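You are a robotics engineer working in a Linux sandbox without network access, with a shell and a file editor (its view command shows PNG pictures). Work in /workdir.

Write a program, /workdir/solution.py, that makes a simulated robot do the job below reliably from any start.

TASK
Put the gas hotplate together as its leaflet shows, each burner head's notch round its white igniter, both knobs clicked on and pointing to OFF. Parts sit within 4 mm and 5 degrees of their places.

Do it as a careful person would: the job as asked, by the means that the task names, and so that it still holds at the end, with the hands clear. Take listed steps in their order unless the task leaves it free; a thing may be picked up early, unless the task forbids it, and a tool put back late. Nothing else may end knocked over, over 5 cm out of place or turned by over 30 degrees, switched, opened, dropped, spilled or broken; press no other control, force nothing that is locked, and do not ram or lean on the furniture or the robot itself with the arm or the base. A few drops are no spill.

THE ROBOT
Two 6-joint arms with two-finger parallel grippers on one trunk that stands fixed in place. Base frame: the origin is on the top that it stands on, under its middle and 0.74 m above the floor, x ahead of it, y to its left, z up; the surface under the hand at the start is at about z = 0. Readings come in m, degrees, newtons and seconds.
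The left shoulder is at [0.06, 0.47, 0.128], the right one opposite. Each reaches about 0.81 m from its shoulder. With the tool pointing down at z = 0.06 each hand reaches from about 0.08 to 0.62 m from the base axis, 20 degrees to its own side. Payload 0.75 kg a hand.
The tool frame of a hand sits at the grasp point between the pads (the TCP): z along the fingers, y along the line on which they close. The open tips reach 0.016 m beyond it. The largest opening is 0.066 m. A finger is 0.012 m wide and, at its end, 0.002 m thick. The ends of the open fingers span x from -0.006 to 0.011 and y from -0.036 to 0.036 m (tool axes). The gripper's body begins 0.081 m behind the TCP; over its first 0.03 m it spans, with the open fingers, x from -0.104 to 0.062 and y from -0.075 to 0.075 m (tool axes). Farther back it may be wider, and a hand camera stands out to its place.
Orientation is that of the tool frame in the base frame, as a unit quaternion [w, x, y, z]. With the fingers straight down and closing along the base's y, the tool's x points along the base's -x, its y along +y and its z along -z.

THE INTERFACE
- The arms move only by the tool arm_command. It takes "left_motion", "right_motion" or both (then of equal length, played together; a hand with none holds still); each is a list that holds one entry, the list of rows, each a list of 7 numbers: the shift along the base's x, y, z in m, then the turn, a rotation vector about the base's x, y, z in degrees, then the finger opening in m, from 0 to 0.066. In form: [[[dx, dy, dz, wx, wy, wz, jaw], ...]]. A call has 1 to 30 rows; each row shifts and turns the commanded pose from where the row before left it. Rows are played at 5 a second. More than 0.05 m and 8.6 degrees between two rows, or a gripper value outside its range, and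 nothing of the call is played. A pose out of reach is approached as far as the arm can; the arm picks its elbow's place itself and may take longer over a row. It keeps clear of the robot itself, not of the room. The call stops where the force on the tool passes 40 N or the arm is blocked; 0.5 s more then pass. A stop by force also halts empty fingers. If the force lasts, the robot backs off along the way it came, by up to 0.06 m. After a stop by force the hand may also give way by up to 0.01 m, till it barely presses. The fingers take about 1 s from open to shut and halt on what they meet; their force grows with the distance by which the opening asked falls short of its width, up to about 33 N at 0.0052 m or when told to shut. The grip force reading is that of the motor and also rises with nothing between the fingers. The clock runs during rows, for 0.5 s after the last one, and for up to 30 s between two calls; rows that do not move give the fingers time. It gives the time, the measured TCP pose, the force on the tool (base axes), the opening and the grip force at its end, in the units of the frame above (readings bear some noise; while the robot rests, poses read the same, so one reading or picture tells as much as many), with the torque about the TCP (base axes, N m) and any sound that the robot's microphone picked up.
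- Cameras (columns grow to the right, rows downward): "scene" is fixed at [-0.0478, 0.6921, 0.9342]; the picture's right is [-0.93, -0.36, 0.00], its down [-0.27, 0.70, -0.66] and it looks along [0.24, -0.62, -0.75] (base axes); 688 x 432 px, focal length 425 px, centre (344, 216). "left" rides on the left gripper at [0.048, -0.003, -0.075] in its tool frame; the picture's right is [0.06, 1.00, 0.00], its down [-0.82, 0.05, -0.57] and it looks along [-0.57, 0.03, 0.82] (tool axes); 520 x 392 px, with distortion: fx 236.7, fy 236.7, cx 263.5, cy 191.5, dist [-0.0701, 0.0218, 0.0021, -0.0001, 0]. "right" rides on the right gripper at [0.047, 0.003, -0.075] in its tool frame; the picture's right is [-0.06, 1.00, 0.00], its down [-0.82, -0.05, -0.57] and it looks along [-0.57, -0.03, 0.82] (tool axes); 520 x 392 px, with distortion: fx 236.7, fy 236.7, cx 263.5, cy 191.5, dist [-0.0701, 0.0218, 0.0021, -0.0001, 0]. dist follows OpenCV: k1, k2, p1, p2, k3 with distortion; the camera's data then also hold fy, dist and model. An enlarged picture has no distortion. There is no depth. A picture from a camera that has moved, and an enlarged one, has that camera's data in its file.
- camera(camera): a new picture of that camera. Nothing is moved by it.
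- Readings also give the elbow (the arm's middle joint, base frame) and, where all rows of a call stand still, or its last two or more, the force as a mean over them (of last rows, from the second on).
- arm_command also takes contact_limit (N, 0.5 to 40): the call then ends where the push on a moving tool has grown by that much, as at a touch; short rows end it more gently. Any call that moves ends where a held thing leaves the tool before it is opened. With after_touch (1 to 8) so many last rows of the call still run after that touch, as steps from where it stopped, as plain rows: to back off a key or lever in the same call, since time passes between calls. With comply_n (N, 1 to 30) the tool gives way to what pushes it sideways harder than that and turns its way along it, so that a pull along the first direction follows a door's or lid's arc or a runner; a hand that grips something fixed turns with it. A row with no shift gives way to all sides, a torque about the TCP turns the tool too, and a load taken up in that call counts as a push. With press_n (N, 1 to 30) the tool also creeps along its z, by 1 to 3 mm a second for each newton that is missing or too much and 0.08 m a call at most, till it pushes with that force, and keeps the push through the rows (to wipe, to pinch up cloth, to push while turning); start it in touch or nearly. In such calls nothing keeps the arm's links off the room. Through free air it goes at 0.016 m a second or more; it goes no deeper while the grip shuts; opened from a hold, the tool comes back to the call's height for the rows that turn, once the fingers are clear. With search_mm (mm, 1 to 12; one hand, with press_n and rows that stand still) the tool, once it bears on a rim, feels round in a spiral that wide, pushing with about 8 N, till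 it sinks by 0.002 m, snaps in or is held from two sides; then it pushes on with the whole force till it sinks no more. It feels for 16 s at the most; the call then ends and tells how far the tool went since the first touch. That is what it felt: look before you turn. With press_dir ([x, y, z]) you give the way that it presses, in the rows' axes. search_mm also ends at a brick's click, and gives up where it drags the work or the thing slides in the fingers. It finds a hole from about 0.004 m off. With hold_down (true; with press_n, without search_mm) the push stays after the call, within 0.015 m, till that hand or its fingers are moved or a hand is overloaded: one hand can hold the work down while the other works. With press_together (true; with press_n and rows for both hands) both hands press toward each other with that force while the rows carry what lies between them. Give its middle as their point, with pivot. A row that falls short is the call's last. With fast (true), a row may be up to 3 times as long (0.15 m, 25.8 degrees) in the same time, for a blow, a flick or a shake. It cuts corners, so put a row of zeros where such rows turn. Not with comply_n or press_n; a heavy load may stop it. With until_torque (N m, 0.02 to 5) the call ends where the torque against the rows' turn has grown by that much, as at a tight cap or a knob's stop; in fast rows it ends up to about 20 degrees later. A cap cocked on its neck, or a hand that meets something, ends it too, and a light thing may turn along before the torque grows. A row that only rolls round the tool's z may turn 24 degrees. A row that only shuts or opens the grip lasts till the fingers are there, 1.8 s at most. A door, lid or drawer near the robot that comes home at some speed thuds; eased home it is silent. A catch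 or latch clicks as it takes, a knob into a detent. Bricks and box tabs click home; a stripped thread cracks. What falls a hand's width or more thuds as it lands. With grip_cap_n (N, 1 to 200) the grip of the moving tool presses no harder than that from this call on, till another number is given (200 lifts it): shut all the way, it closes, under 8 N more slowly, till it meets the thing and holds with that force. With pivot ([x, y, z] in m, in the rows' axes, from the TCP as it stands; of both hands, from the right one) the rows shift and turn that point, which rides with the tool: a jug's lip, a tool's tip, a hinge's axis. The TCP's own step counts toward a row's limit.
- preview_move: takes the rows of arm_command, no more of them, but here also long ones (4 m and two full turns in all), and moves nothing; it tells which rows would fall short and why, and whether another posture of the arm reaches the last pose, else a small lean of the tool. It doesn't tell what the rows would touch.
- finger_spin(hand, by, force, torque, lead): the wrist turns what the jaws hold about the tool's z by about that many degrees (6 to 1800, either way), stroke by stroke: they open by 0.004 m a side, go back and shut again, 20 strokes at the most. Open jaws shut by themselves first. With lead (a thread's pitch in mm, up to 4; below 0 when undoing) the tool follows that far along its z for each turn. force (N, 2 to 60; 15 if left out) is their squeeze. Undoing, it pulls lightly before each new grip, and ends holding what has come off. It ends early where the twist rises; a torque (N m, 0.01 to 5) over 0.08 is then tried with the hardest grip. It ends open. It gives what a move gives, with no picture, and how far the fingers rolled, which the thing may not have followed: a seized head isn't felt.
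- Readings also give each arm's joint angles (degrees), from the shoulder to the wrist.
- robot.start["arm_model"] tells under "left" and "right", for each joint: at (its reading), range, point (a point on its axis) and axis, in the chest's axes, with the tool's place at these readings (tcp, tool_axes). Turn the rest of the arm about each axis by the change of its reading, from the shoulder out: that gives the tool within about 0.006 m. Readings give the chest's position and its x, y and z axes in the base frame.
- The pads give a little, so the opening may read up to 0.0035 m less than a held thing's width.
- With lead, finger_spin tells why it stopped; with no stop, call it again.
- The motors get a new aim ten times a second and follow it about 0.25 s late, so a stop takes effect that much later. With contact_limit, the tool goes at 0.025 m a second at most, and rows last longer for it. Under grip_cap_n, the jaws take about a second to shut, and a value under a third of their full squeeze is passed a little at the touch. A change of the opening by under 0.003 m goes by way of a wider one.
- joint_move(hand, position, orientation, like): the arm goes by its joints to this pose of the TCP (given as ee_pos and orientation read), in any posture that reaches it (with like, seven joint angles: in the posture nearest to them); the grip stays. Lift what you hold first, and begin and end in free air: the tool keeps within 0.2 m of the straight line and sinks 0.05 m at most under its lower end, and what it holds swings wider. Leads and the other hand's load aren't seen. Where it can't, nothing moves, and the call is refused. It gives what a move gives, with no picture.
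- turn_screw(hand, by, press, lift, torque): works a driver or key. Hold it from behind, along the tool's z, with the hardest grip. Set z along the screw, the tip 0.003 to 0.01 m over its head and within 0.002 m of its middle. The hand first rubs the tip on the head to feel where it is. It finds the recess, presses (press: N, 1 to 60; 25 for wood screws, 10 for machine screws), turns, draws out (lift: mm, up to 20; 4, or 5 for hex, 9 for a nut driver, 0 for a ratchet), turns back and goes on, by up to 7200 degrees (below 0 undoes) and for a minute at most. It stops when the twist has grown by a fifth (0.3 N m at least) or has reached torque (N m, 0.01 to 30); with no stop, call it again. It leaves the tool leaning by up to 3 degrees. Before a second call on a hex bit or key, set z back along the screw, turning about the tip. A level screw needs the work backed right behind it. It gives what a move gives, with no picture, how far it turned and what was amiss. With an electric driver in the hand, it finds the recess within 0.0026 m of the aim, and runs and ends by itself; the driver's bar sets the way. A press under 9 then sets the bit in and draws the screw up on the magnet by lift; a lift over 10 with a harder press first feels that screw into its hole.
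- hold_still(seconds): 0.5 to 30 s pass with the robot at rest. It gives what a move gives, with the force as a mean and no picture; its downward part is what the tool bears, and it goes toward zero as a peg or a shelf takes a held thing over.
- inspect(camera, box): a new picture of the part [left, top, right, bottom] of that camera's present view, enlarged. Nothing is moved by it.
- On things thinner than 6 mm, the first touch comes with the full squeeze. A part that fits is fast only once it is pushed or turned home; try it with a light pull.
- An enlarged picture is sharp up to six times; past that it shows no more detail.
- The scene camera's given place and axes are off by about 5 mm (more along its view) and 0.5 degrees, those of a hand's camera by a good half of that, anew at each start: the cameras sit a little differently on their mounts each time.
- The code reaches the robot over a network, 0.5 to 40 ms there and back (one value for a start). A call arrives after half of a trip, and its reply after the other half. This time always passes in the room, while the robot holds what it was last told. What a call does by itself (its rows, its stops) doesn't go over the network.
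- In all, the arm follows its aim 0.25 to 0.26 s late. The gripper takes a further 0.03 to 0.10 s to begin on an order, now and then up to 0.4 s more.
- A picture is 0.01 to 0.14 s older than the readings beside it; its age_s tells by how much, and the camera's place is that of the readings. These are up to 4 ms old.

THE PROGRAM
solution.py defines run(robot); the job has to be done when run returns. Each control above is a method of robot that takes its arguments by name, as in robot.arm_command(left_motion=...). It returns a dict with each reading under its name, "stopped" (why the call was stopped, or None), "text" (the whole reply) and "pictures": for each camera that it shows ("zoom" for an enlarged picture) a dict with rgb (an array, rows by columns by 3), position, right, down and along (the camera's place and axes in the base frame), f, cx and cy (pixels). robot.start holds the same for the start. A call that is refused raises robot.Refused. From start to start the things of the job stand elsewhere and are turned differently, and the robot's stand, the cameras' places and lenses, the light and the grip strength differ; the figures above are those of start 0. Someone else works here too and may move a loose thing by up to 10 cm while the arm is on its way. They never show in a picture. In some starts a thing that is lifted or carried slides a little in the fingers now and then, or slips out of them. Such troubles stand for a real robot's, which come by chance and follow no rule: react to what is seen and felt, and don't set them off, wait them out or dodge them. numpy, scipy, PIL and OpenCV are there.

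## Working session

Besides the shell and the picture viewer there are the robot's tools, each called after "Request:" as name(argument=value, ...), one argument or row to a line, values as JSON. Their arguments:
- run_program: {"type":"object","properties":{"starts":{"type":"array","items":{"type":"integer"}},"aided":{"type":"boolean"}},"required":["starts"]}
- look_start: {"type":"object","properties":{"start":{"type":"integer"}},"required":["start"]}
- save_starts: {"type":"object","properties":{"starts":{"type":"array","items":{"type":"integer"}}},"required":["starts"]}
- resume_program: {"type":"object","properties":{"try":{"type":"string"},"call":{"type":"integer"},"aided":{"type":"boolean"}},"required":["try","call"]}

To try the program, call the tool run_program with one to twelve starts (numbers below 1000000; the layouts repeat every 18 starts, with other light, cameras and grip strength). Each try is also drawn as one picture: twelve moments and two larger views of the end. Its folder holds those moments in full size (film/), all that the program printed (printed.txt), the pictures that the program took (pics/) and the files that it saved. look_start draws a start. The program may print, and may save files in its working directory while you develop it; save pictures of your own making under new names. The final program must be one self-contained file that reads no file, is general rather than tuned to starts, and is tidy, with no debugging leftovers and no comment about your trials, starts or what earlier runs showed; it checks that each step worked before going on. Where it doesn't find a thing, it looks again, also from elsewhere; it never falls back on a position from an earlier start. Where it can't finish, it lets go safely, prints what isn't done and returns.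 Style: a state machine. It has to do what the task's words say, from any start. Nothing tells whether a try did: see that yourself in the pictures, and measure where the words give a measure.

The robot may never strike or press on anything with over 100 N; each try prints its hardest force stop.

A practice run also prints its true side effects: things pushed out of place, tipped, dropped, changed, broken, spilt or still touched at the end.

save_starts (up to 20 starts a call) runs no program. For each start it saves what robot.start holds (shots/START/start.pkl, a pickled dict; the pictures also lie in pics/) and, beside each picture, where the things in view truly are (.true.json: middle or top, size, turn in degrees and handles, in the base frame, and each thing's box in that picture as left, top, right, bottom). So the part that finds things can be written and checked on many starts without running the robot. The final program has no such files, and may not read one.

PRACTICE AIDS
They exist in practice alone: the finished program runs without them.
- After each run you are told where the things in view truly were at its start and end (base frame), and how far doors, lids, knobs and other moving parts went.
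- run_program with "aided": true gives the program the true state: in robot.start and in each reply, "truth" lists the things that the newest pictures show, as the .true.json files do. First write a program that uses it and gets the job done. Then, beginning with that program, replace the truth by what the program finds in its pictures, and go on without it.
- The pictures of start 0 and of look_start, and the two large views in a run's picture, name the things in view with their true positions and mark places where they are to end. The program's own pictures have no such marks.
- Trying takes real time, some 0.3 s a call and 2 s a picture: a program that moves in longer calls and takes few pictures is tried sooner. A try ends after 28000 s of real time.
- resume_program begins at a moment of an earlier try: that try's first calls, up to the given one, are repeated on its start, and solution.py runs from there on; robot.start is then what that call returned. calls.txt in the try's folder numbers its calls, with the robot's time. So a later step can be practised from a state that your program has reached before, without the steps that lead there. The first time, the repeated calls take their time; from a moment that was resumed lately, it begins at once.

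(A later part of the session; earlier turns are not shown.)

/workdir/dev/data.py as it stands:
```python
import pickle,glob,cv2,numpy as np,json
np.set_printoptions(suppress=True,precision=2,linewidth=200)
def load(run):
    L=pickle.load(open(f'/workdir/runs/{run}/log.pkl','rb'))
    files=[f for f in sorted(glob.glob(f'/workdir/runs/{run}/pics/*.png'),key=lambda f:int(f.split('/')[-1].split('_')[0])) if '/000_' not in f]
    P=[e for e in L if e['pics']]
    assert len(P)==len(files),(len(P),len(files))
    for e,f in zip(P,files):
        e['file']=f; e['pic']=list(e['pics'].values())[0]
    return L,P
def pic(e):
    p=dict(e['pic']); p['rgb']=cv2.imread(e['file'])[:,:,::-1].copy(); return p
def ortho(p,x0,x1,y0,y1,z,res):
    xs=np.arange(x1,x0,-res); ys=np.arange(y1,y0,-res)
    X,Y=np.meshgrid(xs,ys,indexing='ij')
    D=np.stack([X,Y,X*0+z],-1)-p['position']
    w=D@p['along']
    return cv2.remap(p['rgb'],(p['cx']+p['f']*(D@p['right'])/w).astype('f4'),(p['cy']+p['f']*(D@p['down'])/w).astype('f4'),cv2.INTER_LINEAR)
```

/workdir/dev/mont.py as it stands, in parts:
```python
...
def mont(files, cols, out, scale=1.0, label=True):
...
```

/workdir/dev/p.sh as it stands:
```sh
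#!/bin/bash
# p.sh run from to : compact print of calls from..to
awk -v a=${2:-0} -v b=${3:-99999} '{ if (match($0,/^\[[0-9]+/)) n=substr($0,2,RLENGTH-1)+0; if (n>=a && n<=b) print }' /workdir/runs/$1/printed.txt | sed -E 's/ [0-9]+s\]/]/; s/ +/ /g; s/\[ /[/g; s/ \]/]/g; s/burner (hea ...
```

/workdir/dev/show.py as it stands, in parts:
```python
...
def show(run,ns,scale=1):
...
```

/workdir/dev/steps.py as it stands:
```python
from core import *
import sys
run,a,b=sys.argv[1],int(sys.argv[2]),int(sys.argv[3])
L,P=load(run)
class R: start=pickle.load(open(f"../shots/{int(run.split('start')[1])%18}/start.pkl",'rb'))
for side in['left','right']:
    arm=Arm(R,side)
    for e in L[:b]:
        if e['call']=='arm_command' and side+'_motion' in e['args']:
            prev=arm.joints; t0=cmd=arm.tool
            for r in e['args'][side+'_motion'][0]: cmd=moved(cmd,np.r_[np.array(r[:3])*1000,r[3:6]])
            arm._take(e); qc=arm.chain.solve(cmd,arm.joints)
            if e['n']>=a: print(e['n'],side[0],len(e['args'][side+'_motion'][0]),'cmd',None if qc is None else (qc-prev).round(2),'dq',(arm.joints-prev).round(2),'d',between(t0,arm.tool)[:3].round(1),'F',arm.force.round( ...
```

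```bash
cd /workdir; W=190 dev/p.sh 010_start7 320 365; echo; W=190 dev/p.sh 011_start3 672 715; echo;  W=190 dev/p.sh 011_start7 570 650
```

```text
[321] bearings True sup 0.89 569 [0.08 0.19 -0.2 0.03 -0.04 -0.03]
[322] meas head sup 0.93 276 at [321.3 124.4 61.7] yaw 1.6 tilt 0.4 d [0.9 0.6 -1.8 -0. -0.4 1.7] | T [1.2 0.4 -0.3] yaw 0.6 tilt 0
[322] off target [-0.1 0.6 -0. -0. -0.4 1.9] seated 1
[322] CHOOSE
[322] APPROACH head left burner 0 from [190. 564. -2.] to [102. -70. 0.] cost 7.07 lean 0 yaws -144 150
[327] meas head sup 0.84 268 at [190.2 563.4 -1.4] yaw 65.9 tilt 0.7 d [0.6 -0.6 0.6 0.3 -0.4 -0.2] | T [4.1 0.4 -1.4] yaw -0.1 tilt 0
[332] meas head sup 0.0 263 at [190.2 563.4 -1.4] yaw 65.9 tilt 0.0 d [0. 0. -0. 0. 0. -0.] | T [-90.8 8.4 -1.4] yaw -7.1 tilt 0
[332] SURVEY
[335] meas head sup 0.75 271 at [286. 555.6 -2.8] yaw 73.0 tilt 0.3 d [0.4 0.6 -2.8 -0.3 -0.3 73.] | T [4.9 0.6 -2.8] yaw 0.0 tilt 0
[336] CHOOSE
[336] APPROACH head left burner 0 from [286. 556. -3.] to [102. -70. 0.] cost 4.84 lean 0 yaws -167 150
[339] meas head sup 0.89 271 at [285.6 554.9 -1.2] yaw 73.0 tilt 0.5 d [-0.4 -0.7 1.5 -0.1 -0.2 -0.] | T [4.5 -0.1 -1.2] yaw -0.0 tilt 0
[344] meas head sup 0.87 267 at [285.6 554.8 -0.7] yaw 73.0 tilt 0.3 d [0. -0. 0.5 -0.1 -0.3 0.1] | T [4.6 -0.2 -0.7] yaw 0.0 tilt 0
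[349] meas head sup 0.86 264 at [285.5 555. -0.7] yaw 73.1 tilt 0.3 d [-0.2 0.2 0. -0.2 -0.2 0.] | T [4.4 0. -0.7] yaw 0.1 tilt 0
[349] GRASP
[361] lower 14.5/2 13.4/3 11.9/3 8.9/2 8.7/3 6.6/3 4.5/2 3.7/3 0.8/3 0.6/3 -0.8/5 stray 2.17

[672] rise 0.0/-1 1.4/-3 5.1/-3 10.6/-3 19.4/-3 31.9/-3 stray 1.09
[672] VERIFY
[674] bearings True sup 0.92 637 [0.15 0.27 -0.06 -0.01 0.05 0.05]
[675] meas cap sup 0.95 142 at [372.1 -152.8 76.8] yaw 44.4 tilt 1.7 d [-0.3 0.7 0.5 0.6 -1.6 0.] | T [1.9 -0.9 0.3] yaw 0.0 tilt 0
[675] off target [0. 0.5 0.1 0.6 -1.6 0.] seated -1
[675] CHOOSE
[675] APPROACH cap left burner 1 from [318. 395. 1.] to [374. 22. 77.] cost 2.68 lean 0 yaws 165 -1
[678] meas cap sup 0.99 142 at [318.4 394.7 1.6] yaw 0.0 tilt 1.7 d [0.8 0.1 0.2 -0.6 0. 0.] | T [9.2 -1.2 1.1] yaw 0.0 tilt 0
[683] meas cap sup 0.0 141 at [314.5 394.4 1.5] yaw 0.0 tilt 0.0 d [-4. -0.3 -0. 0. -0. 0.] | T [-22.5 -84.6 1.] yaw 0.0 tilt 0
[683] SURVEY
[687] meas cap sup 0.7 157 at [346.7 476.5 0.5] yaw 0.0 tilt 0.6 d [-1.5 0.2 0.5 0.5 0.2 0.] | T [9.7 -2.6 -0.] yaw 0.0 tilt 0
[688] CHOOSE
[688] APPROACH cap left burner 1 from [347. 476. 0.] to [374. 22. 77.] cost 2.68 lean 0 yaws -180 -1
[692] meas cap sup 0.97 143 at [347.4 477.1 1.8] yaw 0.0 tilt 0.1 d [0.7 0.6 1.4 -0.5 -0.3 -0.] | T [10.4 -1.9 1.3] yaw 0.0 tilt 0
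[697] meas cap sup 0.99 142 at [347.7 476.9 1.4] yaw 0.0 tilt 1.1 d [0.3 -0.2 -0.4 -0.8 -0.8 0.] | T [10.6 -2. 0.9] yaw 0.0 tilt 0
[702] meas cap sup 0.99 142 at [347.5 477.2 1.] yaw 0.0 tilt 1.0 d [-0.2 0.3 -0.4 -0.7 -0.7 0.] | T [10.4 -1.7 0.5] yaw 0.0 tilt 0
[702] GRASP
[711] lower 16.3/2 14.2/2 12.3/2 10.7/2 9.5/2 7.7/2 5.5/3 3.8/3 1.5/2 0.0/2 stray 0.66

[570] bearings True sup 0.89 638 [0.38 0.11 -0.13 -0.07 0.12 -0.04]
[571] meas cap sup 0.9 143 at [320.8 -51.1 76.6] yaw 44.9 tilt 1.4 d [0.4 0.3 0.3 -0.1 -1.3 -0.] | T [0.6 -0.1 0.1] yaw 0.0 tilt 0
[571] off target [0.2 0.7 -0.1 -0.1 -1.3 0.2] seated -1
[571] CHOOSE
[571] APPROACH cap left burner 0 from [186. 427. -0.] to [114. -20. 0.] cost 5.04 lean 10 yaws 165 180
[578] meas cap sup 0.96 135 at [185.3 428. 2.2] yaw -0.0 tilt 0.9 d [-0.8 0.6 2.4 -0. -0.1 0.] | T [2.2 0.8 1.7] yaw 0.0 tilt 0
[583] meas cap sup 0.99 132 at [185.4 427.8 1.] yaw 0.0 tilt 0.6 d [0.1 -0.1 -1.2 -0.3 -0.5 -0.] | T [2.3 0.9 0.5] yaw 0.0 tilt 0
[588] meas cap sup 0.99 133 at [185.6 427.8 0.6] yaw 0.0 tilt 0.7 d [0.2 -0.1 -0.4 -0.4 -0.6 -0.] | T [2.6 0.8 0.1] yaw 0.0 tilt 0
[588] GRASP
[599] lower 16.2/3 13.8/3 12.6/3 11.0/3 9.2/3 7.5/4 5.7/3 4.0/3 2.2/3 0.1/3 stray 0.99
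[605] rise 0.0/6 3.0/-5 7.6/-5 14.1/-5 25.0/-7 stray 0.71
[606] meas cap sup 1.0 83 at [187.5 427.7 25.6] yaw 0.2 tilt 10.8 d [1.5 -0.4 -0.1 -1.7 -10.7 0.] | T [2.2 1. 1.] yaw 0.0 tilt 10
[606] grip vs plan [-1.7 0.2 -1. -1.3 -10.6 -0.3] gap 43.4
[606] CARRY
[608] PUT_DOWN
[609] meas cap sup 0.67 115 at [113. -18.8 93.5] yaw 15.8 tilt 25.0 d [-3.1 -0.1 1.2 -0.4 25.1 0.] | T [2.2 1.3 1.3] yaw 0.0 tilt 43
[609] grip vs plan [1.7 0. -1. -0.6 14.5 -0.3] gap 43.4
[628] lower 24.4/5 21.0/5 18.6/6 17.5/7 17.1/7 13.6/7 13.1/5 12.2/7 12.1/13 stray 2.32
[628] miss [-0.19 -0.16 -0.07 0.32 0.09 0.12] gap 43.6
[628] RELEASE
[637] rise 0.0/3 0.8/-1 1.1/-2 1.6/-3 3.5/-3 9.5/-2 16.4/-3 29.4/-3 stray 1.63
[637] VERIFY
[639] meas cap sup 0.97 144 at [115.5 -19.7 -0.6] yaw 14.7 tilt 1.9 d [1.3 0.2 -0.7 -0.6 -1.8 -0.] | T [1.2 1.4 -1.1] yaw 0.0 tilt 0
[639] off target [1.5 0.3 -0.6 0. 0. -0.1] seated 0
[639] CHOOSE
[639] APPROACH cap left burner 1 from [115. -20. -1.] to [322. 124. 77.] cost 2.37 lean 0 yaws 165 135
[644] meas cap sup 0.95 143 at [115. -19.4 0.5] yaw 14.7 tilt 0.4 d [-0.5 0.3 1.1 -0.2 -0.4 0.] | T [0.9 1.7 0.] yaw 0.0 tilt 0
[649] meas cap sup 0.92 143 at [115. -19.2 -0.] yaw 14.7 tilt 0.6 d [0. 0.1 -0.5 -0.1 -0.6 -0.] | T [0.9 1.8 -0.5] yaw 0.0 tilt 0
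```

```bash
cd /workdir/dev; python3 - <<'E'
from data import *
for run,n in (('011_start7',1074),('011_start11',522)):
    L=pickle.load(open(f'/workdir/runs/{run}/log.pkl','rb'))
    for e in L[n-2:n+1]:
        if e['call']!='arm_command': continue
        side='left' if 'left_motion' in e['args'] else 'right'
        print(run,e['n'],e['time'],e[side+'_ee_pos'],e[side+'_finger_gap'],e[side+'_gripper_force'],len(e['args'][side+'_motion'][0]),e.get('heard'))
    e=L[n-1]; side='left' if 'left_motion' in e['args'] else 'right'
    print((np.cumsum(np.array(e['args'][side+'_motion'][0])[:,:3],0)+L[n-2][side+'_ee_pos']).T*1000//1)
E
grep -h REPLY ../runs/0{08,09,10,11}*/printed.txt | sed -E 's/^\[[^]]*\]//; s/row [0-9]+/row N/' | sort | uniq -c; grep -c "heard" ../runs/0{08,09,10,11}*/printed.txt; for r in 0 3 4 7 11; do W=150 ./p.sh 011_start$r | awk '/APPROACH/{k=$3} /off target/ && !/seated 0/{print k,$0} /INSERT/{n[k]++} END{for(i in n) printf "%s:%d ",i,n[i]; print ""}' | sed 's/off target//; s/seated.*//'| tr '\n' ';' ; echo; done
```

```text
011_start7 1073 1371.7 [0.4122, -0.3913, 0.074] 0.0101 20.9 3 None
011_start7 1074 1376.1 [0.2375, -0.2238, 0.0751] 0.0 15.7 30 None
011_start7 1075 1380.9 [0.2867, -0.5813, 0.1913] 0.0 15.4 21 None
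[[ 409.  394.  367.  352.  351.  350.  348.  345.  340.  334.  326.  317.  305.  292.  277.  260.  243.  224.  205.  186.  168.  151.  135.  121.  110.  101.   96.   94.   95.   96.]
 [-392. -396. -402. -406. -404. -398. -390. -379. -366. -350. -334. -316. -298. -280. -263. -247. -232. -218. -207. -197. -189. -182. -178. -174. -172. -170. -170. -169. -164. -149.]
 [  70.   70.   69.   68.   68.   68.   67.   67.   66.   66.   65.   64.   64.   63.   63.   63.   62.   62.   62.   62.   61.   61.   61.   61.   61.   61.   61.   61.   61.   61.]]
011_start11 521 653.4 [0.5651, 0.3317, 0.1203] 0.0376 23.1 5 None
011_start11 522 655.9 [0.455, 0.362, 0.1271] 0.0 17.3 30 thud
011_start11 523 662.1 [0.2906, 0.5762, 0.1863] 0.0 16.6 28 None
[[564. 560. 552. 538. 521. 501. 480. 457. 434. 413. 393. 376. 362. 354. 351. 350. 349. 347. 344. 341. 336. 330. 323. 319. 314. 310. 305. 299. 294. 287.]
 [332. 332. 335. 338. 343. 349. 355. 361. 367. 373. 379. 383. 387. 389. 390. 388. 384. 378. 370. 360. 348. 336. 322. 315. 308. 301. 293. 286. 279. 272.]
 [116. 116. 115. 115. 113. 112. 111. 110. 109. 108. 107. 106. 105. 105. 105. 105. 105. 105. 105. 105. 105. 105. 105. 105. 105. 105. 105. 105. 105. 105.]]
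      4  REPLY {'heard': 'snap'}
      1  REPLY {'heard': 'thud', 'stopped in row N (left hand)': 'the held thing left the tool; the commanded pose is now the measured one'}
      3  REPLY {'stopped in row N (right hand)': 'the held thing left the tool; the commanded pose is now the measured one'}
../runs/008_start11/printed.txt:0
../runs/008_start3/printed.txt:0
../runs/009_start11/printed.txt:0
../runs/009_start3/printed.txt:0
../runs/010_start11/printed.txt:0
../runs/010_start3/printed.txt:0
../runs/010_start7/printed.txt:0
../runs/011_start0/printed.txt:1
../runs/011_start11/printed.txt:1
../runs/011_start3/printed.txt:0
../runs/011_start4/printed.txt:2
../runs/011_start7/printed.txt:1
pan [201]  [0.3 -1.1 0. 0.3 -0.1 -0.2] ;pan [282]  [-1.9 -0.1 0.4 -0.3 0.1 0.2] ;head [413]  [-0.4 0.4 -0.2 0. -0.2 3.2] ;head [546]  [0.4 0.1 -0.2 0.4 0.1 -0.4] ;cap [621]  [0.5 -0.2 -0.1 -0.5 -1.1 0.1] ;cap [692]  [0.6 0.6 0.4 0.6 -1.6 -0.] ;grate [841]  [0.8 -1. 1.1 -0.4 -0. 0.] ;grate [999]  [-0.5 0.9 0.8 0.1 0.1 -0.1] ;knob [1094]  [-0. -0. -1. 0.3 -0.1 1.7] ;pan:2 cap:2 knob:1 grate:4 head:3 ;
pan [175]  [-0.3 0.9 0.2 0.1 0.1 0.1] ;pan [313]  [-0.8 0.7 0.2 -0. 0.1 -0.] ;head [400]  [-0.2 0. 0.1 0. -0.5 0.4] ;head [558]  [0. 0.6 -0.1 -0.4 -0.2 0.6] ;cap [675]  [0. 0.5 0.1 0.6 -1.6 0.] ;cap [758]  [1.5 0.9 0.9 -0.7 0.4 0.2] ;grate [831]  [-0.6 -0.7 1.1 -0.4 -0.1 0.1] ;pan:2 cap:3 grate:1 head:2 ;
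pan [173]  [-2. 0.3 -0. 0. 0. -0.2] ;pan [306]  [-1.7 0.4 -0. -0.3 0. -0.1] ;head [378]  [0.3 0.5 -0.2 0.2 -0.3 3.] ;head [577]  [-0. 0.7 -0.4 0.3 -0.1 -1.3] ;cap [681]  [-0. -0.4 -0. 1.2 -1.6 -0.] ;cap [751]  [0.2 0.7 0.5 0.2 -1.3 0.1] ;grate [831]  [0.1 0.3 0.6 -0.2 -0.1 0.8] ;grate [955]  [-0. 0.1 0.8 0.1 -0.4 0.6] ;knob [1049]  [-0.3 -0.2 -1.1 -0.2 -0.3 1.2] ;knob [1141]  [0.1 -0.1 -1.3 0.7 0. 1.3] ;pan:2 cap:3 knob:2 grate:3 head:3 ;
pan [170]  [1.6 0.3 0. -0.1 -0. -0.5] ;pan [257]  [1.3 0.7 -0.1 0.1 -0.2 0.3] ;head [338]  [0.5 0.2 -0.1 0.3 -0.1 -0.6] ;head [483]  [-0.2 0.5 -0.1 0.4 -0.2 0.1] ;cap [571]  [0.2 0.7 -0.1 -0.1 -1.3 0.2] ;cap [713]  [-0.5 0.5 -0. -0.7 -0.9 -0.1] ;grate [789]  [-0.3 1. 0.5 0. -0.1 0.1] ;grate [946]  [0.9 0.5 0.8 0.6 0. 0.1] ;knob [1038]  [0.1 -0.3 -1.3 0.4 0. 1.3] ;pan:2 cap:2 knob:1 grate:2 head:2 ;
pan [182]  [-0.2 0.6 0.3 0.3 -0.1 0.1] ;pan [259]  [-0.8 1.2 -0. 0.1 0. 0.] ;head [489]  [-0.5 -0.7 0.2 0.1 -0.4 -0.1] ;pan:2 head:4 ;
```

```bash
cd /workdir/dev; for r in 0 3 4 11; do echo == $r; W=170 ./p.sh 011_start$r | awk '/APPROACH/{k=$3; side=$4; b=$6; y=$(NF)} /meas/{m=$0} /miss/{if(st=="A") a=$0} /ALIGN/{st="A"} /INSERT/{st="I"} / lower /{if(st=="I" && (k=="head"||k=="cap")){sub(/.*meas/,"",m); sub(/ d \[.*\| /," ",m); print k,side,b,y,m; print "     ",a; print "     ",$0; st=""}}' ; done | sed 's/gap.*//' | cut -c1-150
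```

```text
== 0
head left 1 -1  head sup 0.93 271 at [430.6 436.9 0.2] yaw -156.9 tilt 0.4 T [-1.4 -2.1 0.2] yaw -0.9 tilt 0
      [253] miss [0.52 0.12 -28.97 0.06 -0.05 0.02] 
      [306] lower 11.5/1 8.5/3 7.3/2 5.1/2 3.0/2 0.7/2 0.4/2 -0.1/2 stray 0.88
head left 1 -1  head sup 0.9 231 at [369.9 69.8 81.9] yaw 2.1 tilt 0.2 T [-0. -3.2 -0.1] yaw 0.1 tilt 1
      [339] miss [-1.04 1.21 -16.95 0.26 0.28 -0.06] 
      [348] lower 20.9/0 15.9/1 15.7/0 15.5/0 15.1/1 14.3/3 13.9/6 13.7/11 stray 3.54
head left 1 -1  head sup 0.88 232 at [369.3 68.8 81.1] yaw -3.0 tilt 0.5 T [-0.8 -3.2 0.1] yaw -2.0 tilt 1
      [382] miss [-0.6 -0.56 -18.78 0.01 0.54 0.17] 
      [401] lower 22.8/-1 19.5/1 19.2/1 17.5/1 17.3/1 17.0/1 14.9/1 13.9/2 12.7/1 11.2/2 10.8/1 9.0/2 7.3/2 6.1/2 5.2/1 4.3/4 4.2/11 stray 2.35
head right -1 14  head sup 0.91 230 at [368.8 -104.6 82.4] yaw -0.5 tilt 0.4 T [-2.3 -2.6 0.4] yaw -0.5 tilt 0
      [522] miss [-0.03 -0.25 -17.34 -0.54 0.43 0.01] 
      [535] lower 21.3/1 15.4/0 14.9/1 14.3/1 14.0/2 12.4/1 9.7/2 8.5/2 6.8/2 5.1/2 4.5/14 stray 3.07
cap left 1 134  cap sup 0.9 115 at [368.6 70.9 84.6] yaw -15.5 tilt 0.3 T [-1.4 -3.2 -0.9] yaw 0.0 tilt 2
      [600] miss [0.29 0.47 -4.66 -0.05 -0.32 0.05] 
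      [610] lower 8.6/-1 5.5/1 3.8/1 3.2/3 3.0/4 2.9/6 2.8/11 stray 1.21
cap right -1 -136  cap sup 0.89 112 at [368.6 -106.3 86.1] yaw 119.5 tilt 0.4 T [-3.3 -3.2 0.6] yaw 0.0 tilt 1
      [675] miss [0.14 -0.15 -4.57 0.62 -0.37 -0.02] 
      [682] lower 8.5/0 7.3/1 5.7/3 4.6/2 3.8/7 stray 0.58
== 3
head left 1 -1  head sup 0.97 270 at [420.8 385.8 -0.] yaw -66.4 tilt 0.3 T [9.7 -2.2 -0.] yaw -0.4 tilt 0
      [284] miss [-0.11 -0.13 -26.77 0.17 -0.26 -0.04] 
      [339] lower 12.2/1 9.7/2 6.5/2 4.8/2 3.6/3 1.3/2 -0.5/2 stray 1.96
head left 1 -1  head sup 0.91 231 at [374.3 23.6 82.7] yaw -0.8 tilt 0.2 T [4.3 -1.4 -0.3] yaw -0.8 tilt 0
      [373] miss [0.77 0.13 -21.4 -0.12 -0.19 0.21] 
      [390] lower 25.4/-1 22.6/1 20.0/1 19.9/1 18.8/1 15.9/2 14.0/3 12.4/1 11.0/-0 10.9/1 9.5/2 8.0/2 6.3/2 4.9/2 4.1/6 3.9/9 stray 0.84
head right -1 -46  head sup 0.89 229 at [370.4 -153.3 83.1] yaw -0.3 tilt 0.4 T [2.4 -1.2 0.1] yaw -1.3 tilt 1
      [532] miss [0.22 -0.03 -18.65 0.32 -0.28 -0.03] 
      [548] lower 22.7/-2 20.3/1 19.2/1 18.0/2 16.4/2 14.7/2 13.0/2 11.5/2 9.4/1 7.9/2 6.1/2 4.4/2 4.2/9 stray 1.37
cap right -1 -136  cap sup 0.89 114 at [371.4 -152.9 85.6] yaw 44.4 tilt 0.3 T [1.3 -1.9 0.1] yaw 0.0 tilt 1
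      [624] miss [0.76 -0.38 -5.64 -0.1 -0.16 0.29] 
      [628] lower 9.6/-1 9.3/4 8.2/9 stray 1.63
cap right -1 -136  cap sup 0.91 113 at [371.5 -151.8 83.8] yaw 44.4 tilt 0.2 T [1.5 -1.8 0.3] yaw 0.0 tilt 1
      [655] miss [-1.01 1.22 -5.44 0.5 0.12 -0.05] 
      [665] lower 9.4/-0 8.2/0 7.9/2 6.9/3 6.3/2 3.9/2 3.6/8 stray 1.34
cap left 1 -1  cap sup 0.87 115 at [374.1 23.1 84.5] yaw 179.4 tilt 1.5 T [4.2 -1. -1.] yaw 0.0 tilt 1
      [740] miss [0.08 -0.15 -8.91 -0.63 -0.57 0.17] 
      [749] lower 12.9/0 10.0/-1 9.2/4 9.3/5 7.3/1 5.6/1 3.4/6 3.4/9 stray 1.42
== 4
head left 1 0  head sup 0.96 271 at [229. 385.2 -1.4] yaw 124.6 tilt 0.3 T [-1.1 1.2 -1.4] yaw -0.4 tilt 0
      [273] miss [-0.2 0.21 -29.46 0.08 -0.03 0.08] 
      [329] lower 13.6/2 12.2/2 8.6/1 7.2/2 5.8/3 2.7/2 1.9/2 1.0/3 0.3/3 stray 0.95
head left 1 0  head sup 0.88 234 at [371.1 26.4 78.5] yaw -1.5 tilt 0.3 T [2.1 2.4 -0.5] yaw -0.5 tilt 0
      [356] miss [-0.11 -0.15 -14.86 0.03 -0.31 0.04] 
      [368] lower 18.9/-1 17.9/1 17.1/1 12.6/-1 12.4/1 10.6/2 6.2/0 4.1/4 4.0/13 stray 1.38
head right -1 0  head sup 0.82 230 at [374. -151.1 83.3] yaw 0.8 tilt 0.5 T [2. 2.9 -0.7] yaw 1.8 tilt 0
      [513] miss [0.04 1.27 -21.01 0.3 -0.06 -0.05] 
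      [525] lower 25.0/-1 23.7/0 23.3/1 21.3/2 20.3/2 18.1/1 16.2/2 14.5/4 14.0/8 stray 2.42
head right -1 0  head sup 0.8 229 at [374. -151.2 81.1] yaw 0.3 tilt 0.4 T [3. 2.8 0.1] yaw 1.3 tilt 1
      [554] miss [0.02 0.4 -16.77 0.21 -0.28 0.02] 
      [568] lower 20.8/-1 20.0/1 18.9/2 16.9/2 15.6/2 14.4/3 11.3/2 9.7/2 7.9/2 6.0/3 4.1/7 stray 2.33
cap right -1 -135  cap sup 0.97 113 at [371.9 -150.8 85.2] yaw 45.2 tilt 0.7 T [1.9 2.3 -0.3] yaw 0.0 tilt 2
      [629] miss [0.05 0.02 -6.66 0.46 -0.37 -0.14] 
      [637] lower 10.6/-1 10.5/1 9.4/3 9.2/10 stray 2.91
cap right -1 -135  cap sup 0.91 111 at [372.7 -150.8 86.9] yaw 45.3 tilt 0.8 T [1.7 2.3 0.4] yaw 0.0 tilt 1
      [663] miss [0.58 -0.11 -6.94 0.69 -0.87 -0.02] 
      [671] lower 10.9/0 10.8/2 5.9/1 5.3/2 3.6/6 3.3/13 stray 1.4
cap left 1 -180  cap sup 0.92 115 at [372.4 26.8 86.3] yaw 0.6 tilt 0.6 T [1.5 2.8 0.8] yaw 0.0 tilt 2
      [733] miss [-0.9 -0.01 -10.82 0.25 -0. -0.07] 
      [742] lower 14.8/-1 10.5/0 9.7/0 9.8/-0 9.0/-1 6.4/1 4.0/1 3.5/7 stray 1.18
== 11
head left 1 0  head sup 0.96 271 at [433.8 540.8 0.1] yaw -79.0 tilt 0.3 T [-4.2 1.8 0.1] yaw -0.0 tilt 0
      [229] miss [0.19 0.47 -29.99 0.33 0.06 0.1] 
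      [284] lower 13.0/1 10.7/2 8.4/2 7.2/2 5.3/2 3.6/2 1.2/1 0.7/2 -0.3/2 stray 1.19
head left 1 0  head sup 0.95 233 at [370.2 122.8 83.3] yaw 0.3 tilt 0.6 T [0.1 0.9 -0.7] yaw 0.3 tilt 1
      [318] miss [-0.28 -0.18 -17.93 -0.2 0.04 0.14] 
      [325] lower 21.9/-1 19.5/0 17.8/2 15.0/2 14.7/6 stray 0.51
head left 1 0  head sup 0.91 233 at [370.3 123.2 83.2] yaw 0.4 tilt 0.5 T [-0.7 1.3 0.2] yaw 0.4 tilt 0
      [352] miss [-0.12 0.4 -20.09 0.3 -0.04 -0.02] 
      [363] lower 24.1/1 23.5/1 21.6/1 19.8/1 18.7/1 16.5/1 15.6/2 14.8/4 14.5/7 stray 1.12
head left 1 0  head sup 0.91 233 at [369.8 122.5 83.] yaw 0.2 tilt 0.5 T [-0.2 0.6 -0.] yaw 0.2 tilt 1
      [390] miss [0.01 -0.33 -19.56 0. -0.05 -0.02] 
      [401] lower 23.6/-1 22.8/1 21.8/1 20.8/2 18.6/2 16.4/1 14.9/3 14.4/9 stray 0.94
head left 1 0  head sup 0.92 235 at [370.3 122.4 82.7] yaw 0.5 tilt 0.2 T [-0.7 1.4 -0.3] yaw 0.5 tilt 0
      [466] miss [-0.42 -0.4 -16.97 -0.12 -0.18 0.04] 
      [479] lower 21.0/-0 20.7/1 18.8/1 16.3/1 13.2/2 12.1/1 10.4/2 9.2/1 7.9/2 6.0/2 4.5/3 4.3/8 stray 1.51
```

```bash
cd /workdir/dev; python3 steps.py 011_start11 321 328; python3 steps.py 011_start11 359 365; python3 steps.py 011_start11 397 403;  W=170 ./p.sh 011_start11 300 492 | grep -E "bearings|miss|meas|off t" | cut -c1-150
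```

```text
321 l 3 cmd [ 0.    0.16  0.21 -0.   -0.3   0.  ] dq [ 0.06  0.2   0.24 -0.08 -0.35  0.09] d [-0.2 -0.1 -2.8] F [0.1 0.8 2.4] 38.6
322 l 3 cmd [ 0.    0.12  0.2  -0.   -0.3   0.  ] dq [-0.01  0.    0.06 -0.   -0.06 -0.01] d [ 0.   0.1 -0.3] F [0.3 1.5 6.4] 38.6
323 l 3 cmd [ 0.   -0.07 -0.13  0.    0.2  -0.  ] dq [-0.01 -0.    0.05 -0.   -0.04 -0.01] d [-0.   0.1 -0.2] F [-0.7  1.3  6.4] 38.6
324 l 3 cmd [-0.   -0.07 -0.13  0.    0.2  -0.  ] dq [-0.01  0.04 -0.06  0.    0.02 -0.01] d [ 0.2 -0.1  0. ] F [-1.8  2.4  4.7] 38.6
325 l 3 cmd [ 0.   -0.07 -0.13  0.    0.2  -0.  ] dq [-0.01 -0.01  0.02  0.   -0.01 -0.01] d [-0.   0.1  0. ] F [-2.1  2.7  2.9] 38.6
326 l 4 cmd [ 0.   -1.53 -0.92 -0.    0.71 -0.  ] dq [-0.02  0.05 -0.44  0.09  0.46 -0.05] d [ 0.2 -0.5  1.8] F [-1.4  2.5 -3.5] 38.6
327 l 3 cmd [ 0.03 -0.77 -0.07 -0.15  0.35  0.1 ] dq [-0.01 -0.09 -0.56  0.01  0.82 -0.03] d [0.  0.1 3.6] F [-0.1  0.3 -3.6] 38.6
328 l 3 cmd [ 0.05 -0.57 -0.22 -0.1   0.56  0.1 ] dq [ 0.06 -0.35 -0.42 -0.26  0.54  0.11] d [0.5 0.1 5. ] F [ 0.2 -0.4 -3.7] 38.6
359 l 3 cmd [ 0.   0.1  0.2 -0.  -0.3  0. ] dq [ 0.02  0.1   0.   -0.08 -0.01  0.04] d [ 0.1  0.1 -0.8] F [-0.9  1.4  3.9] 38.6
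360 l 3 cmd [ 0.    0.1   0.2  -0.   -0.3   0.01] dq [-0.03  0.    0.06  0.   -0.06 -0.02] d [ 0.1  0.2 -0.3] F [-1.2  1.9  7.3] 38.6
361 l 3 cmd [ 0.   -0.07 -0.13  0.    0.2  -0.  ] dq [-0.03 -0.01  0.05  0.   -0.04 -0.02] d [ 0.1  0.2 -0.2] F [-0.7  2.1  8. ] 38.6
362 l 3 cmd [-0.   -0.07 -0.13  0.    0.2  -0.  ] dq [ 0.01 -0.03  0.08 -0.   -0.06  0.01] d [-0.2  0.1 -0.2] F [-0.7  1.7  6.8] 38.6
363 l 3 cmd [ 0.   -0.07 -0.13  0.    0.2  -0.  ] dq [ 0.02  0.04 -0.07 -0.08  0.11  0.05] d [0.  0.1 0. ] F [-3.1  4.2  4.3] 38.6
364 l 4 cmd [ 0.   -1.58 -0.92 -0.    0.71 -0.01] dq [-0.21 -0.03 -0.53  0.42  0.45 -0.11] d [ 0.9 -0.6  2.9] F [-2.   2.9 -3.6] 38.6
365 l 3 cmd [ 0.21 -0.84 -0.17 -0.42  0.67  0.13] dq [ 0.38 -0.11 -0.22 -0.5   0.52  0.05] d [-1.5 -0.4  2. ] F [ 0.5 -0.4 -3.6] 38.6
397 l 3 cmd [ 0.   0.1  0.2 -0.  -0.3  0. ] dq [-0.03 -0.    0.1   0.   -0.1  -0.03] d [ 0.1  0.3 -0.5] F [-0.   1.8  9.3] 38.6
398 l 3 cmd [ 0.   -0.07 -0.13  0.    0.2  -0.  ] dq [ 0.04  0.08 -0.09 -0.08  0.1   0.18] d [-0.  -0.1 -0.2] F [0.  1.6 8.4] 38.6
399 l 3 cmd [-0.   -0.07 -0.13  0.    0.2  -0.  ] dq [ 0.   -0.02  0.05 -0.   -0.03  0.  ] d [-0.1  0.1 -0.1] F [-1.   1.9  6. ] 38.6
400 l 3 cmd [ 0.   -0.07 -0.13  0.    0.2  -0.  ] dq [-0.01 -0.01  0.03  0.   -0.03 -0.01] d [ 0.   0.1 -0.1] F [-1.1  1.9  4. ] 38.6
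401 l 3 cmd [-0.   -0.07 -0.13  0.    0.2  -0.  ] dq [-0.01 -0.02  0.02  0.   -0.01 -0.12] d [-0.   0.1  0. ] F [-2.2  3.2  2.4] 38.6
402 l 4 cmd [-0. -0.  0.  0.  0. -0.] dq [-0.   -0.01 -0.02  0.    0.03 -0.  ] d [ 0.  -0.   0.2] F [-1.1  1.9 -1. ] 43.8
403 l 4 cmd [ 0. -0.  0. -0.  0.  0.] dq [ 0.01  0.01 -0.03 -0.    0.03  0.01] d [-0.  -0.1  0.1] F [-1.4  1.4 -0.8] 53.4
[302] meas head sup 0.92 233 at [369.7 122.5 91.9] yaw -0.0 tilt 0.4 d [-0. -0. -0. -0.1 0.1 0.] | T [-0.3 0.5 -0.1] yaw 1.0 tilt 1
[302] bearings True sup 0.85 697 [-0.08 0.24 -0.11 -0.02 -0.07 0.05]
[308] meas head sup 0.95 233 at [370.2 122.8 83.3] yaw 0.3 tilt 0.6 d [-0. -0. 0. -0. 0.1 -0.1] | T [0.1 0.9 -0.7] yaw 0.3 tilt 1
[308] bearings True sup 0.87 623 [0.08 -0.04 0.24 -0.03 0.05 -0.03]
[318] miss [-0.28 -0.18 -17.93 -0.2 0.04 0.14] gap 38.6
[330] miss [0.27 -0.71 -36.93 -0.19 -0.08 -0.27] gap 38.6
[332] meas head sup 0.89 233 at [369.7 123.4 98.7] yaw 0.7 tilt 0.2 d [-0.1 0.1 0. 0.2 0.3 -0.] | T [-0.2 1.4 -0.3] yaw 0.7 tilt 1
[332] bearings True sup 0.86 695 [0.04 0.05 -0.19 0.01 -0.06 0.]
[336] meas head sup 0.9 233 at [369.8 122.4 92.6] yaw 0.4 tilt 0.4 d [-0. -0. 0. -0.1 0.1 0.1] | T [-0.2 1.4 -0.4] yaw 0.4 tilt 1
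[336] bearings True sup 0.84 692 [-0.16 0.07 0.31 -0. 0.05 -0.01]
[342] meas head sup 0.91 233 at [370.3 123.2 83.2] yaw 0.4 tilt 0.5 d [0. -0. 0. -0. -0.1 -0.] | T [-0.7 1.3 0.2] yaw 0.4 tilt 0
[342] bearings True sup 0.86 623 [0.24 -0.16 -0.27 0.01 0.01 -0.02]
[352] miss [-0.12 0.4 -20.09 0.3 -0.04 -0.02] gap 38.6
[368] miss [-1.18 -1.26 -37.38 -0.15 0.52 0.12] gap 38.6
[370] meas head sup 0.89 233 at [371.2 124. 99.2] yaw 0.2 tilt 0.5 d [-0.1 0. -0. 0.2 0.1 -0.] | T [0.1 0.9 0.2] yaw 0.2 tilt 0
[370] bearings True sup 0.86 684 [-0.3 0.06 -0.3 -0. -0.05 0.05]
[374] meas head sup 0.92 233 at [370.6 123.5 93.7] yaw 0.6 tilt 0.6 d [-0. -0. 0. -0.1 0.1 0.1] | T [-0.4 1.6 -0.3] yaw 0.6 tilt 1
[374] bearings True sup 0.86 705 [-0.09 -0.08 0.38 0.02 -0. 0.]
[380] meas head sup 0.91 233 at [369.8 122.5 83.] yaw 0.2 tilt 0.5 d [0. -0. 0.1 0. 0. -0.2] | T [-0.2 0.6 -0.] yaw 0.2 tilt 1
[380] bearings True sup 0.86 622 [0.29 0.12 0.17 -0.04 0.06 -0.05]
[390] miss [0.01 -0.33 -19.56 0. -0.05 -0.02] gap 38.6
[401] miss [0.01 -0.73 -10.05 -0.23 0.07 -0.05] gap 38.6
[409] bearings True sup 0.88 596 [-0.22 -0.09 -0.31 0.03 -0.03 -0.01]
[410] meas head sup 0.55 278 at [372.1 127.3 67.7] yaw -3.8 tilt 7.8 d [2. 2.3 -4. 6.9 -3.7 -4.] | T [1.5 3.1 5.6] yaw -3.8 tilt 0
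[410] off target [2. 3. 6. 6.9 -3.7 -4.] seated 0
[413] meas head sup 0.88 277 at [369.9 124.5 61.7] yaw -0.0 tilt 2.4 d [-2.2 -2.8 -6. -5.3 2. 3.5] | T [-0.4 1.2 -0.3] yaw -0.0 tilt 0
[418] meas head sup 0.92 277 at [369.1 124.2 61.6] yaw -0.4 tilt 0.4 d [-0.9 -0.3 -0.2 0.2 -0.3 -0.3] | T [-1. 1.1 -0.4] yaw -0.4 tilt 0
[423] meas head sup 0.92 271 at [369.5 124. 61.6] yaw 0.3 tilt 0.4 d [0.4 -0.2 0. 0.2 -0.3 0.7] | T [-0.6 1. -0.4] yaw 0.3 tilt 0
[442] meas head sup 0.93 235 at [369.4 122.7 86.7] yaw -0.3 tilt 0.3 d [0. 0.1 0.2 0.5 -0.2 -0.6] | T [-0.6 0.7 -0.3] yaw 0.7 tilt 0
[446] meas head sup 0.91 235 at [369.5 122.7 111.1] yaw -0.2 tilt 0.4 d [-0. 0. -0.1 0. -0. -0.1] | T [-0.6 0.6 0.1] yaw -0.2 tilt 0
[446] bearings True sup 0.87 770 [0.11 0.5 0.11 -0.09 -0.09 0.05]
[451] meas head sup 0.93 235 at [369.5 123.4 91.9] yaw 0.3 tilt 0.3 d [-0. -0. -0. -0. 0.1 0.] | T [-0.6 0.5 -0.1] yaw 0.3 tilt 0
[451] bearings True sup 0.85 705 [-0.05 0.24 0.15 0.07 -0.04 0.04]
[456] meas head sup 0.92 235 at [370.3 122.4 82.7] yaw 0.5 tilt 0.2 d [0. -0. 0.1 -0.1 0. 0.1] | T [-0.7 1.4 -0.3] yaw 0.5 tilt 0
[456] bearings True sup 0.87 617 [0.28 -0.06 0.12 -0.03 0.04 -0.01]
[466] miss [-0.42 -0.4 -16.97 -0.12 -0.18 0.04] gap 38.8
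[479] miss [0.5 -0.78 -0.36 -0.13 -0.17 0.] gap 38.8
[488] bearings True sup 0.89 559 [-0.35 0.03 -0.06 -0.03 -0.03 0.01]
[489] meas head sup 0.91 277 at [369.6 123.6 61.9] yaw 0.3 tilt 0.4 d [-0. -1.5 -0.2 0.1 -0.4 -0.1] | T [-0.4 1.6 -0.1] yaw 0.3 tilt 0
[489] off target [-0.5 -0.7 0.2 0.1 -0.4 -0.1] seated 1
```

```bash
cd /workdir/dev; W=170 ./p.sh 011_start0 370 413 | cut -c1-170;  W=170 ./p.sh 011_start4 345 378 | cut -c1-170; python3 steps.py 011_start4 347 371 | cut -c1-150
```

```text
[372] meas head sup 0.88 232 at [369.3 68.8 81.1] yaw -3.0 tilt 0.5 d [0. 0. -0. 0.1 -0.1 -2.4] | T [-0.8 -3.2 0.1] yaw -2.0 tilt 1
[372] grip vs plan [-1. -0. -0.7 0.3 -0.2 -5.6] gap 38.3
[372] bearings True sup 0.88 590 [0.32 -0.09 -0.11 -0.03 0.03 -0.01]
[382] miss [-0.6 -0.56 -18.78 0.01 0.54 0.17] gap 38.3
[382] INSERT
[401] lower 22.8/-1 19.5/1 19.2/1 17.5/1 17.3/1 17.0/1 14.9/1 13.9/2 12.7/1 11.2/2 10.8/1 9.0/2 7.3/2 6.1/2 5.2/1 4.3/4 4.2/11 stray 2.35
[401] miss [0.26 -0.53 -0.34 0.68 0.79 0.01] gap 38.3
[401] RELEASE
[410] rise 0.0/3 0.3/-2 0.8/-2 1.9/-3 6.5/-3 12.9/-3 24.6/-3 29.3/-3 stray 1.52
[410] VERIFY
[412] bearings True sup 0.9 552 [-0.11 0.12 0.24 0.02 -0.01 -0.01]
[413] meas head sup 0.95 276 at [369.1 70.6 61.5] yaw 2.6 tilt 0.2 d [-0.1 -0.2 -0.6 0. -0.2 3.2] | T [-0.9 -3.4 -0.5] yaw -0.4 tilt 0
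[413] off target [-0.4 0.4 -0.2 0. -0.2 3.2] seated 1
[413] CHOOSE
[413] APPROACH head left burner 0 from [557. 271. -1.] to [150. -10. 0.] cost 4.51 lean 0 yaws -151 164
[346] meas head sup 0.88 234 at [371. 26. 91.6] yaw 0.2 tilt 0.2 d [0.1 -0. 0. -0.1 -0.2 -0.] | T [2. 3. -0.4] yaw 1.2 tilt 0
[346] grip vs plan [0.2 0. -0.5 0.3 0.6 -1.8] gap 38.7
[346] bearings True sup 0.87 678 [0.01 -0.43 0.1 0.12 0.02 -0.01]
[353] meas head sup 0.88 234 at [371.1 26.4 78.5] yaw -1.5 tilt 0.3 d [0. 0. -0. 0.1 -0. -2.2] | T [2.1 2.4 -0.5] yaw -0.5 tilt 0
[353] grip vs plan [0.2 0. -0.5 0.4 0.6 0.4] gap 38.7
[353] bearings True sup 0.89 577 [0.28 0.12 -0.07 0.02 0. -0.05]
[356] miss [-0.11 -0.15 -14.86 0.03 -0.31 0.04] gap 38.7
[356] INSERT
[368] lower 18.9/-1 17.9/1 17.1/1 12.6/-1 12.4/1 10.6/2 6.2/0 4.1/4 4.0/13 stray 1.38
[368] miss [-1.24 0.61 0.03 -0.32 -0.19 -0.06] gap 38.7
[368] RELEASE
[375] rise 0.0/1 4.6/-2 6.7/-2 13.8/-2 20.2/-3 29.8/-2 stray 1.59
[375] VERIFY
[377] bearings True sup 0.89 564 [-0.25 -0.15 0.08 0.01 0.01 0.01]
[378] meas head sup 0.92 276 at [372.2 26.4 61.5] yaw 3.3 tilt 0.4 d [-1. 1.1 -0.1 0.2 -0.3 3.] | T [2.1 2.4 -0.5] yaw 1.3 tilt 0
[378] off target [0.3 0.5 -0.2 0.2 -0.3 3.] seated 1
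[378] CHOOSE
[378] APPROACH head left burner 0 from [343. 179. -3.] to [138. 10. 0.] cost 3.95 lean 0 yaws 97 90
347 l 3 cmd [-0.34  0.43  0.91  0.23 -1.07 -0.12] dq [-0.05 -0.12  0.93  0.2  -1.09 -0.06] d [ 0.1 -0.6 -3.7] F [ 2.2 -3.5  0.8] 38.7
348 l 3 cmd [-0.    0.32  0.57 -0.1  -0.47  0.15] dq [-0.05  0.07  0.38  0.09 -0.39 -0.06] d [ 0.1  0.1 -2.7] F [ 1.2 -2.4  1. ] 38.7
349 l 3 cmd [ 0.06  0.19  0.32 -0.1  -0.2   0.11] dq [ 0.01 -0.06  1.41 -0.11 -1.   -0.  ] d [-0.7  1.5 -6.8] F [ 0.5 -0.7 -0.2] 38.7
350 l 3 cmd [ 0.05  0.   -0.01 -0.03 -0.21  0.1 ] dq [ 0.03  0.05 -0.11 -0.07  0.15  0.03] d [-0.1  0.1  0.1] F [-3.2  4.9 -1.9] 38.7
351 l 3 cmd [ 0.02 -0.   -0.01  0.03 -0.25  0.08] dq [-0.06  0.03 -0.02 -0.03 -0.17  0.4 ] d [ 0.9 -0.2 -0.2] F [ 0.1 -0.3 -0.1] 38.7
354 l 3 cmd [-0.26 -0.01  0.    0.39 -0.18  1.52] dq [-0.02 -0.09  0.3   0.1  -0.57  1.11] d [ 0.4 -0.8 -0.7] F [-0.3  0.5 -0.8] 38.7
355 l 3 cmd [ 0.13  0.01 -0.    0.07  0.4   0.61] dq [-0.04  0.15  0.01  0.3   0.6   0.98] d [-1.8  1.4 -1.5] F [ 0.7 -0.6 -0.8] 38.7
356 l 3 cmd [ 0.11 -0.   -0.01 -0.21 -0.7  -0.31] dq [ 0.02 -0.1   0.12 -0.02 -0.59 -0.33] d [ 0.9 -1.4  0.3] F [-0.6  0.6 -0.9] 38.7
357 l 3 cmd [ 0.    0.31  0.36 -0.   -0.29 -0.01] dq [ 0.    0.08  0.05 -0.12 -0.35  0.01] d [ 0.9 -0.6 -1. ] F [ 1.8 -2.2  1. ] 38.7
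358 l 3 cmd [ 0.    0.27  0.25 -0.   -0.3  -0.  ] dq [-0.02  0.08  0.    0.   -0.09 -0.02] d [ 0.3 -0.1 -0.8] F [ 1.8 -2.   1. ] 38.7
359 l 3 cmd [ 0.    0.24  0.25  0.   -0.3  -0.01] dq [ 0.06 -0.1   1.03 -0.06 -0.84  0.05] d [-0.8  0.6 -4.5] F [-1.5  2.9 -0.6] 38.7
360 l 3 cmd [ 0.    0.2   0.25  0.   -0.3  -0.  ] dq [-0.03  0.05 -0.05  0.07 -0.09 -0.03] d [ 0.3 -0.4 -0.2] F [0.2 1.3 0.6] 38.7
361 l 3 cmd [ 0.    0.16  0.26  0.   -0.3  -0.01] dq [-0.02  0.17  0.04  0.   -0.21 -0.02] d [ 0.4 -0.3 -1.8] F [0.5 0.4 1.8] 38.7
362 l 3 cmd [ 0.    0.17  0.25 -0.   -0.3  -0.01] dq [ 0.11  0.23  0.42 -0.2  -0.37  0.12] d [-0.6  0.2 -4.4] F [-0.8  1.2  0.2] 38.7
363 l 3 cmd [ 0.    0.22  0.24  0.   -0.3  -0.  ] dq [-0.01  0.36 -0.26 -0.03  0.15 -0.  ] d [ 0.3 -0.1 -2.1] F [-2.   2.8  3.5] 38.7
364 l 3 cmd [ 0.    0.28  0.23  0.   -0.29 -0.  ] dq [-0.01 -0.14  0.28  0.03 -0.39  0.1 ] d [ 0.2 -0.3 -0.1] F [ 0.5 -0.2 12.7] 38.7
365 l 3 cmd [-0.   -0.03 -0.17 -0.    0.2   0.  ] dq [-0.01  0.02 -0.03 -0.    0.01 -0.01] d [ 0.1 -0.   0. ] F [-1.4  2.8  9.9] 38.7
366 l 3 cmd [ 0.   -0.03 -0.17 -0.    0.2   0.  ] dq [0. 0. 0. 0. 0. 0.] d [0. 0. 0.] F [-2.5  4.7  7.1] 38.7
367 l 3 cmd [ 0.   -0.03 -0.17 -0.    0.2   0.  ] dq [-0. -0.  0.  0. -0. -0.] d [-0.  0. -0.] F [-3.2  5.3  4.8] 38.7
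368 l 3 cmd [-0.   -0.03 -0.17 -0.    0.2   0.  ] dq [-0.01  0.15 -0.28  0.03  0.28 -0.01] d [-0.  0. -0.] F [-3.3  6.   1.1] 38.7
369 l 4 cmd [-0. -0.  0.  0. -0. -0.] dq [ 0.03 -0.16  0.28 -0.03 -0.27  0.03] d [-0.2 -0.1  0.1] F [ 2.8 -4.4  5.2] 43.2
370 l 4 cmd [-0.  0. -0. -0.  0.  0.] dq [ 0.05  0.01  0.   -0.16  0.02 -0.05] d [ 0.   0.1 -0.1] F [ 0.6 -0.8  0.8] 54.2
371 l 4 cmd [-0.   -0.71 -0.66 -0.    0.45  0.01] dq [-0.05 -0.01 -0.86  0.32  0.81 -0.07] d [-0.2 -0.8  4.6] F [-4.   5.5 -1.7] 54.4
```

```bash
cd /workdir/dev; python3 - <<'E'
from show import *
ims=show('011_start4',[346,353,1090,1095],1.4)
mont(ims,2,'/workdir/pics/m1.png')
E
```

```text
(no output)
```

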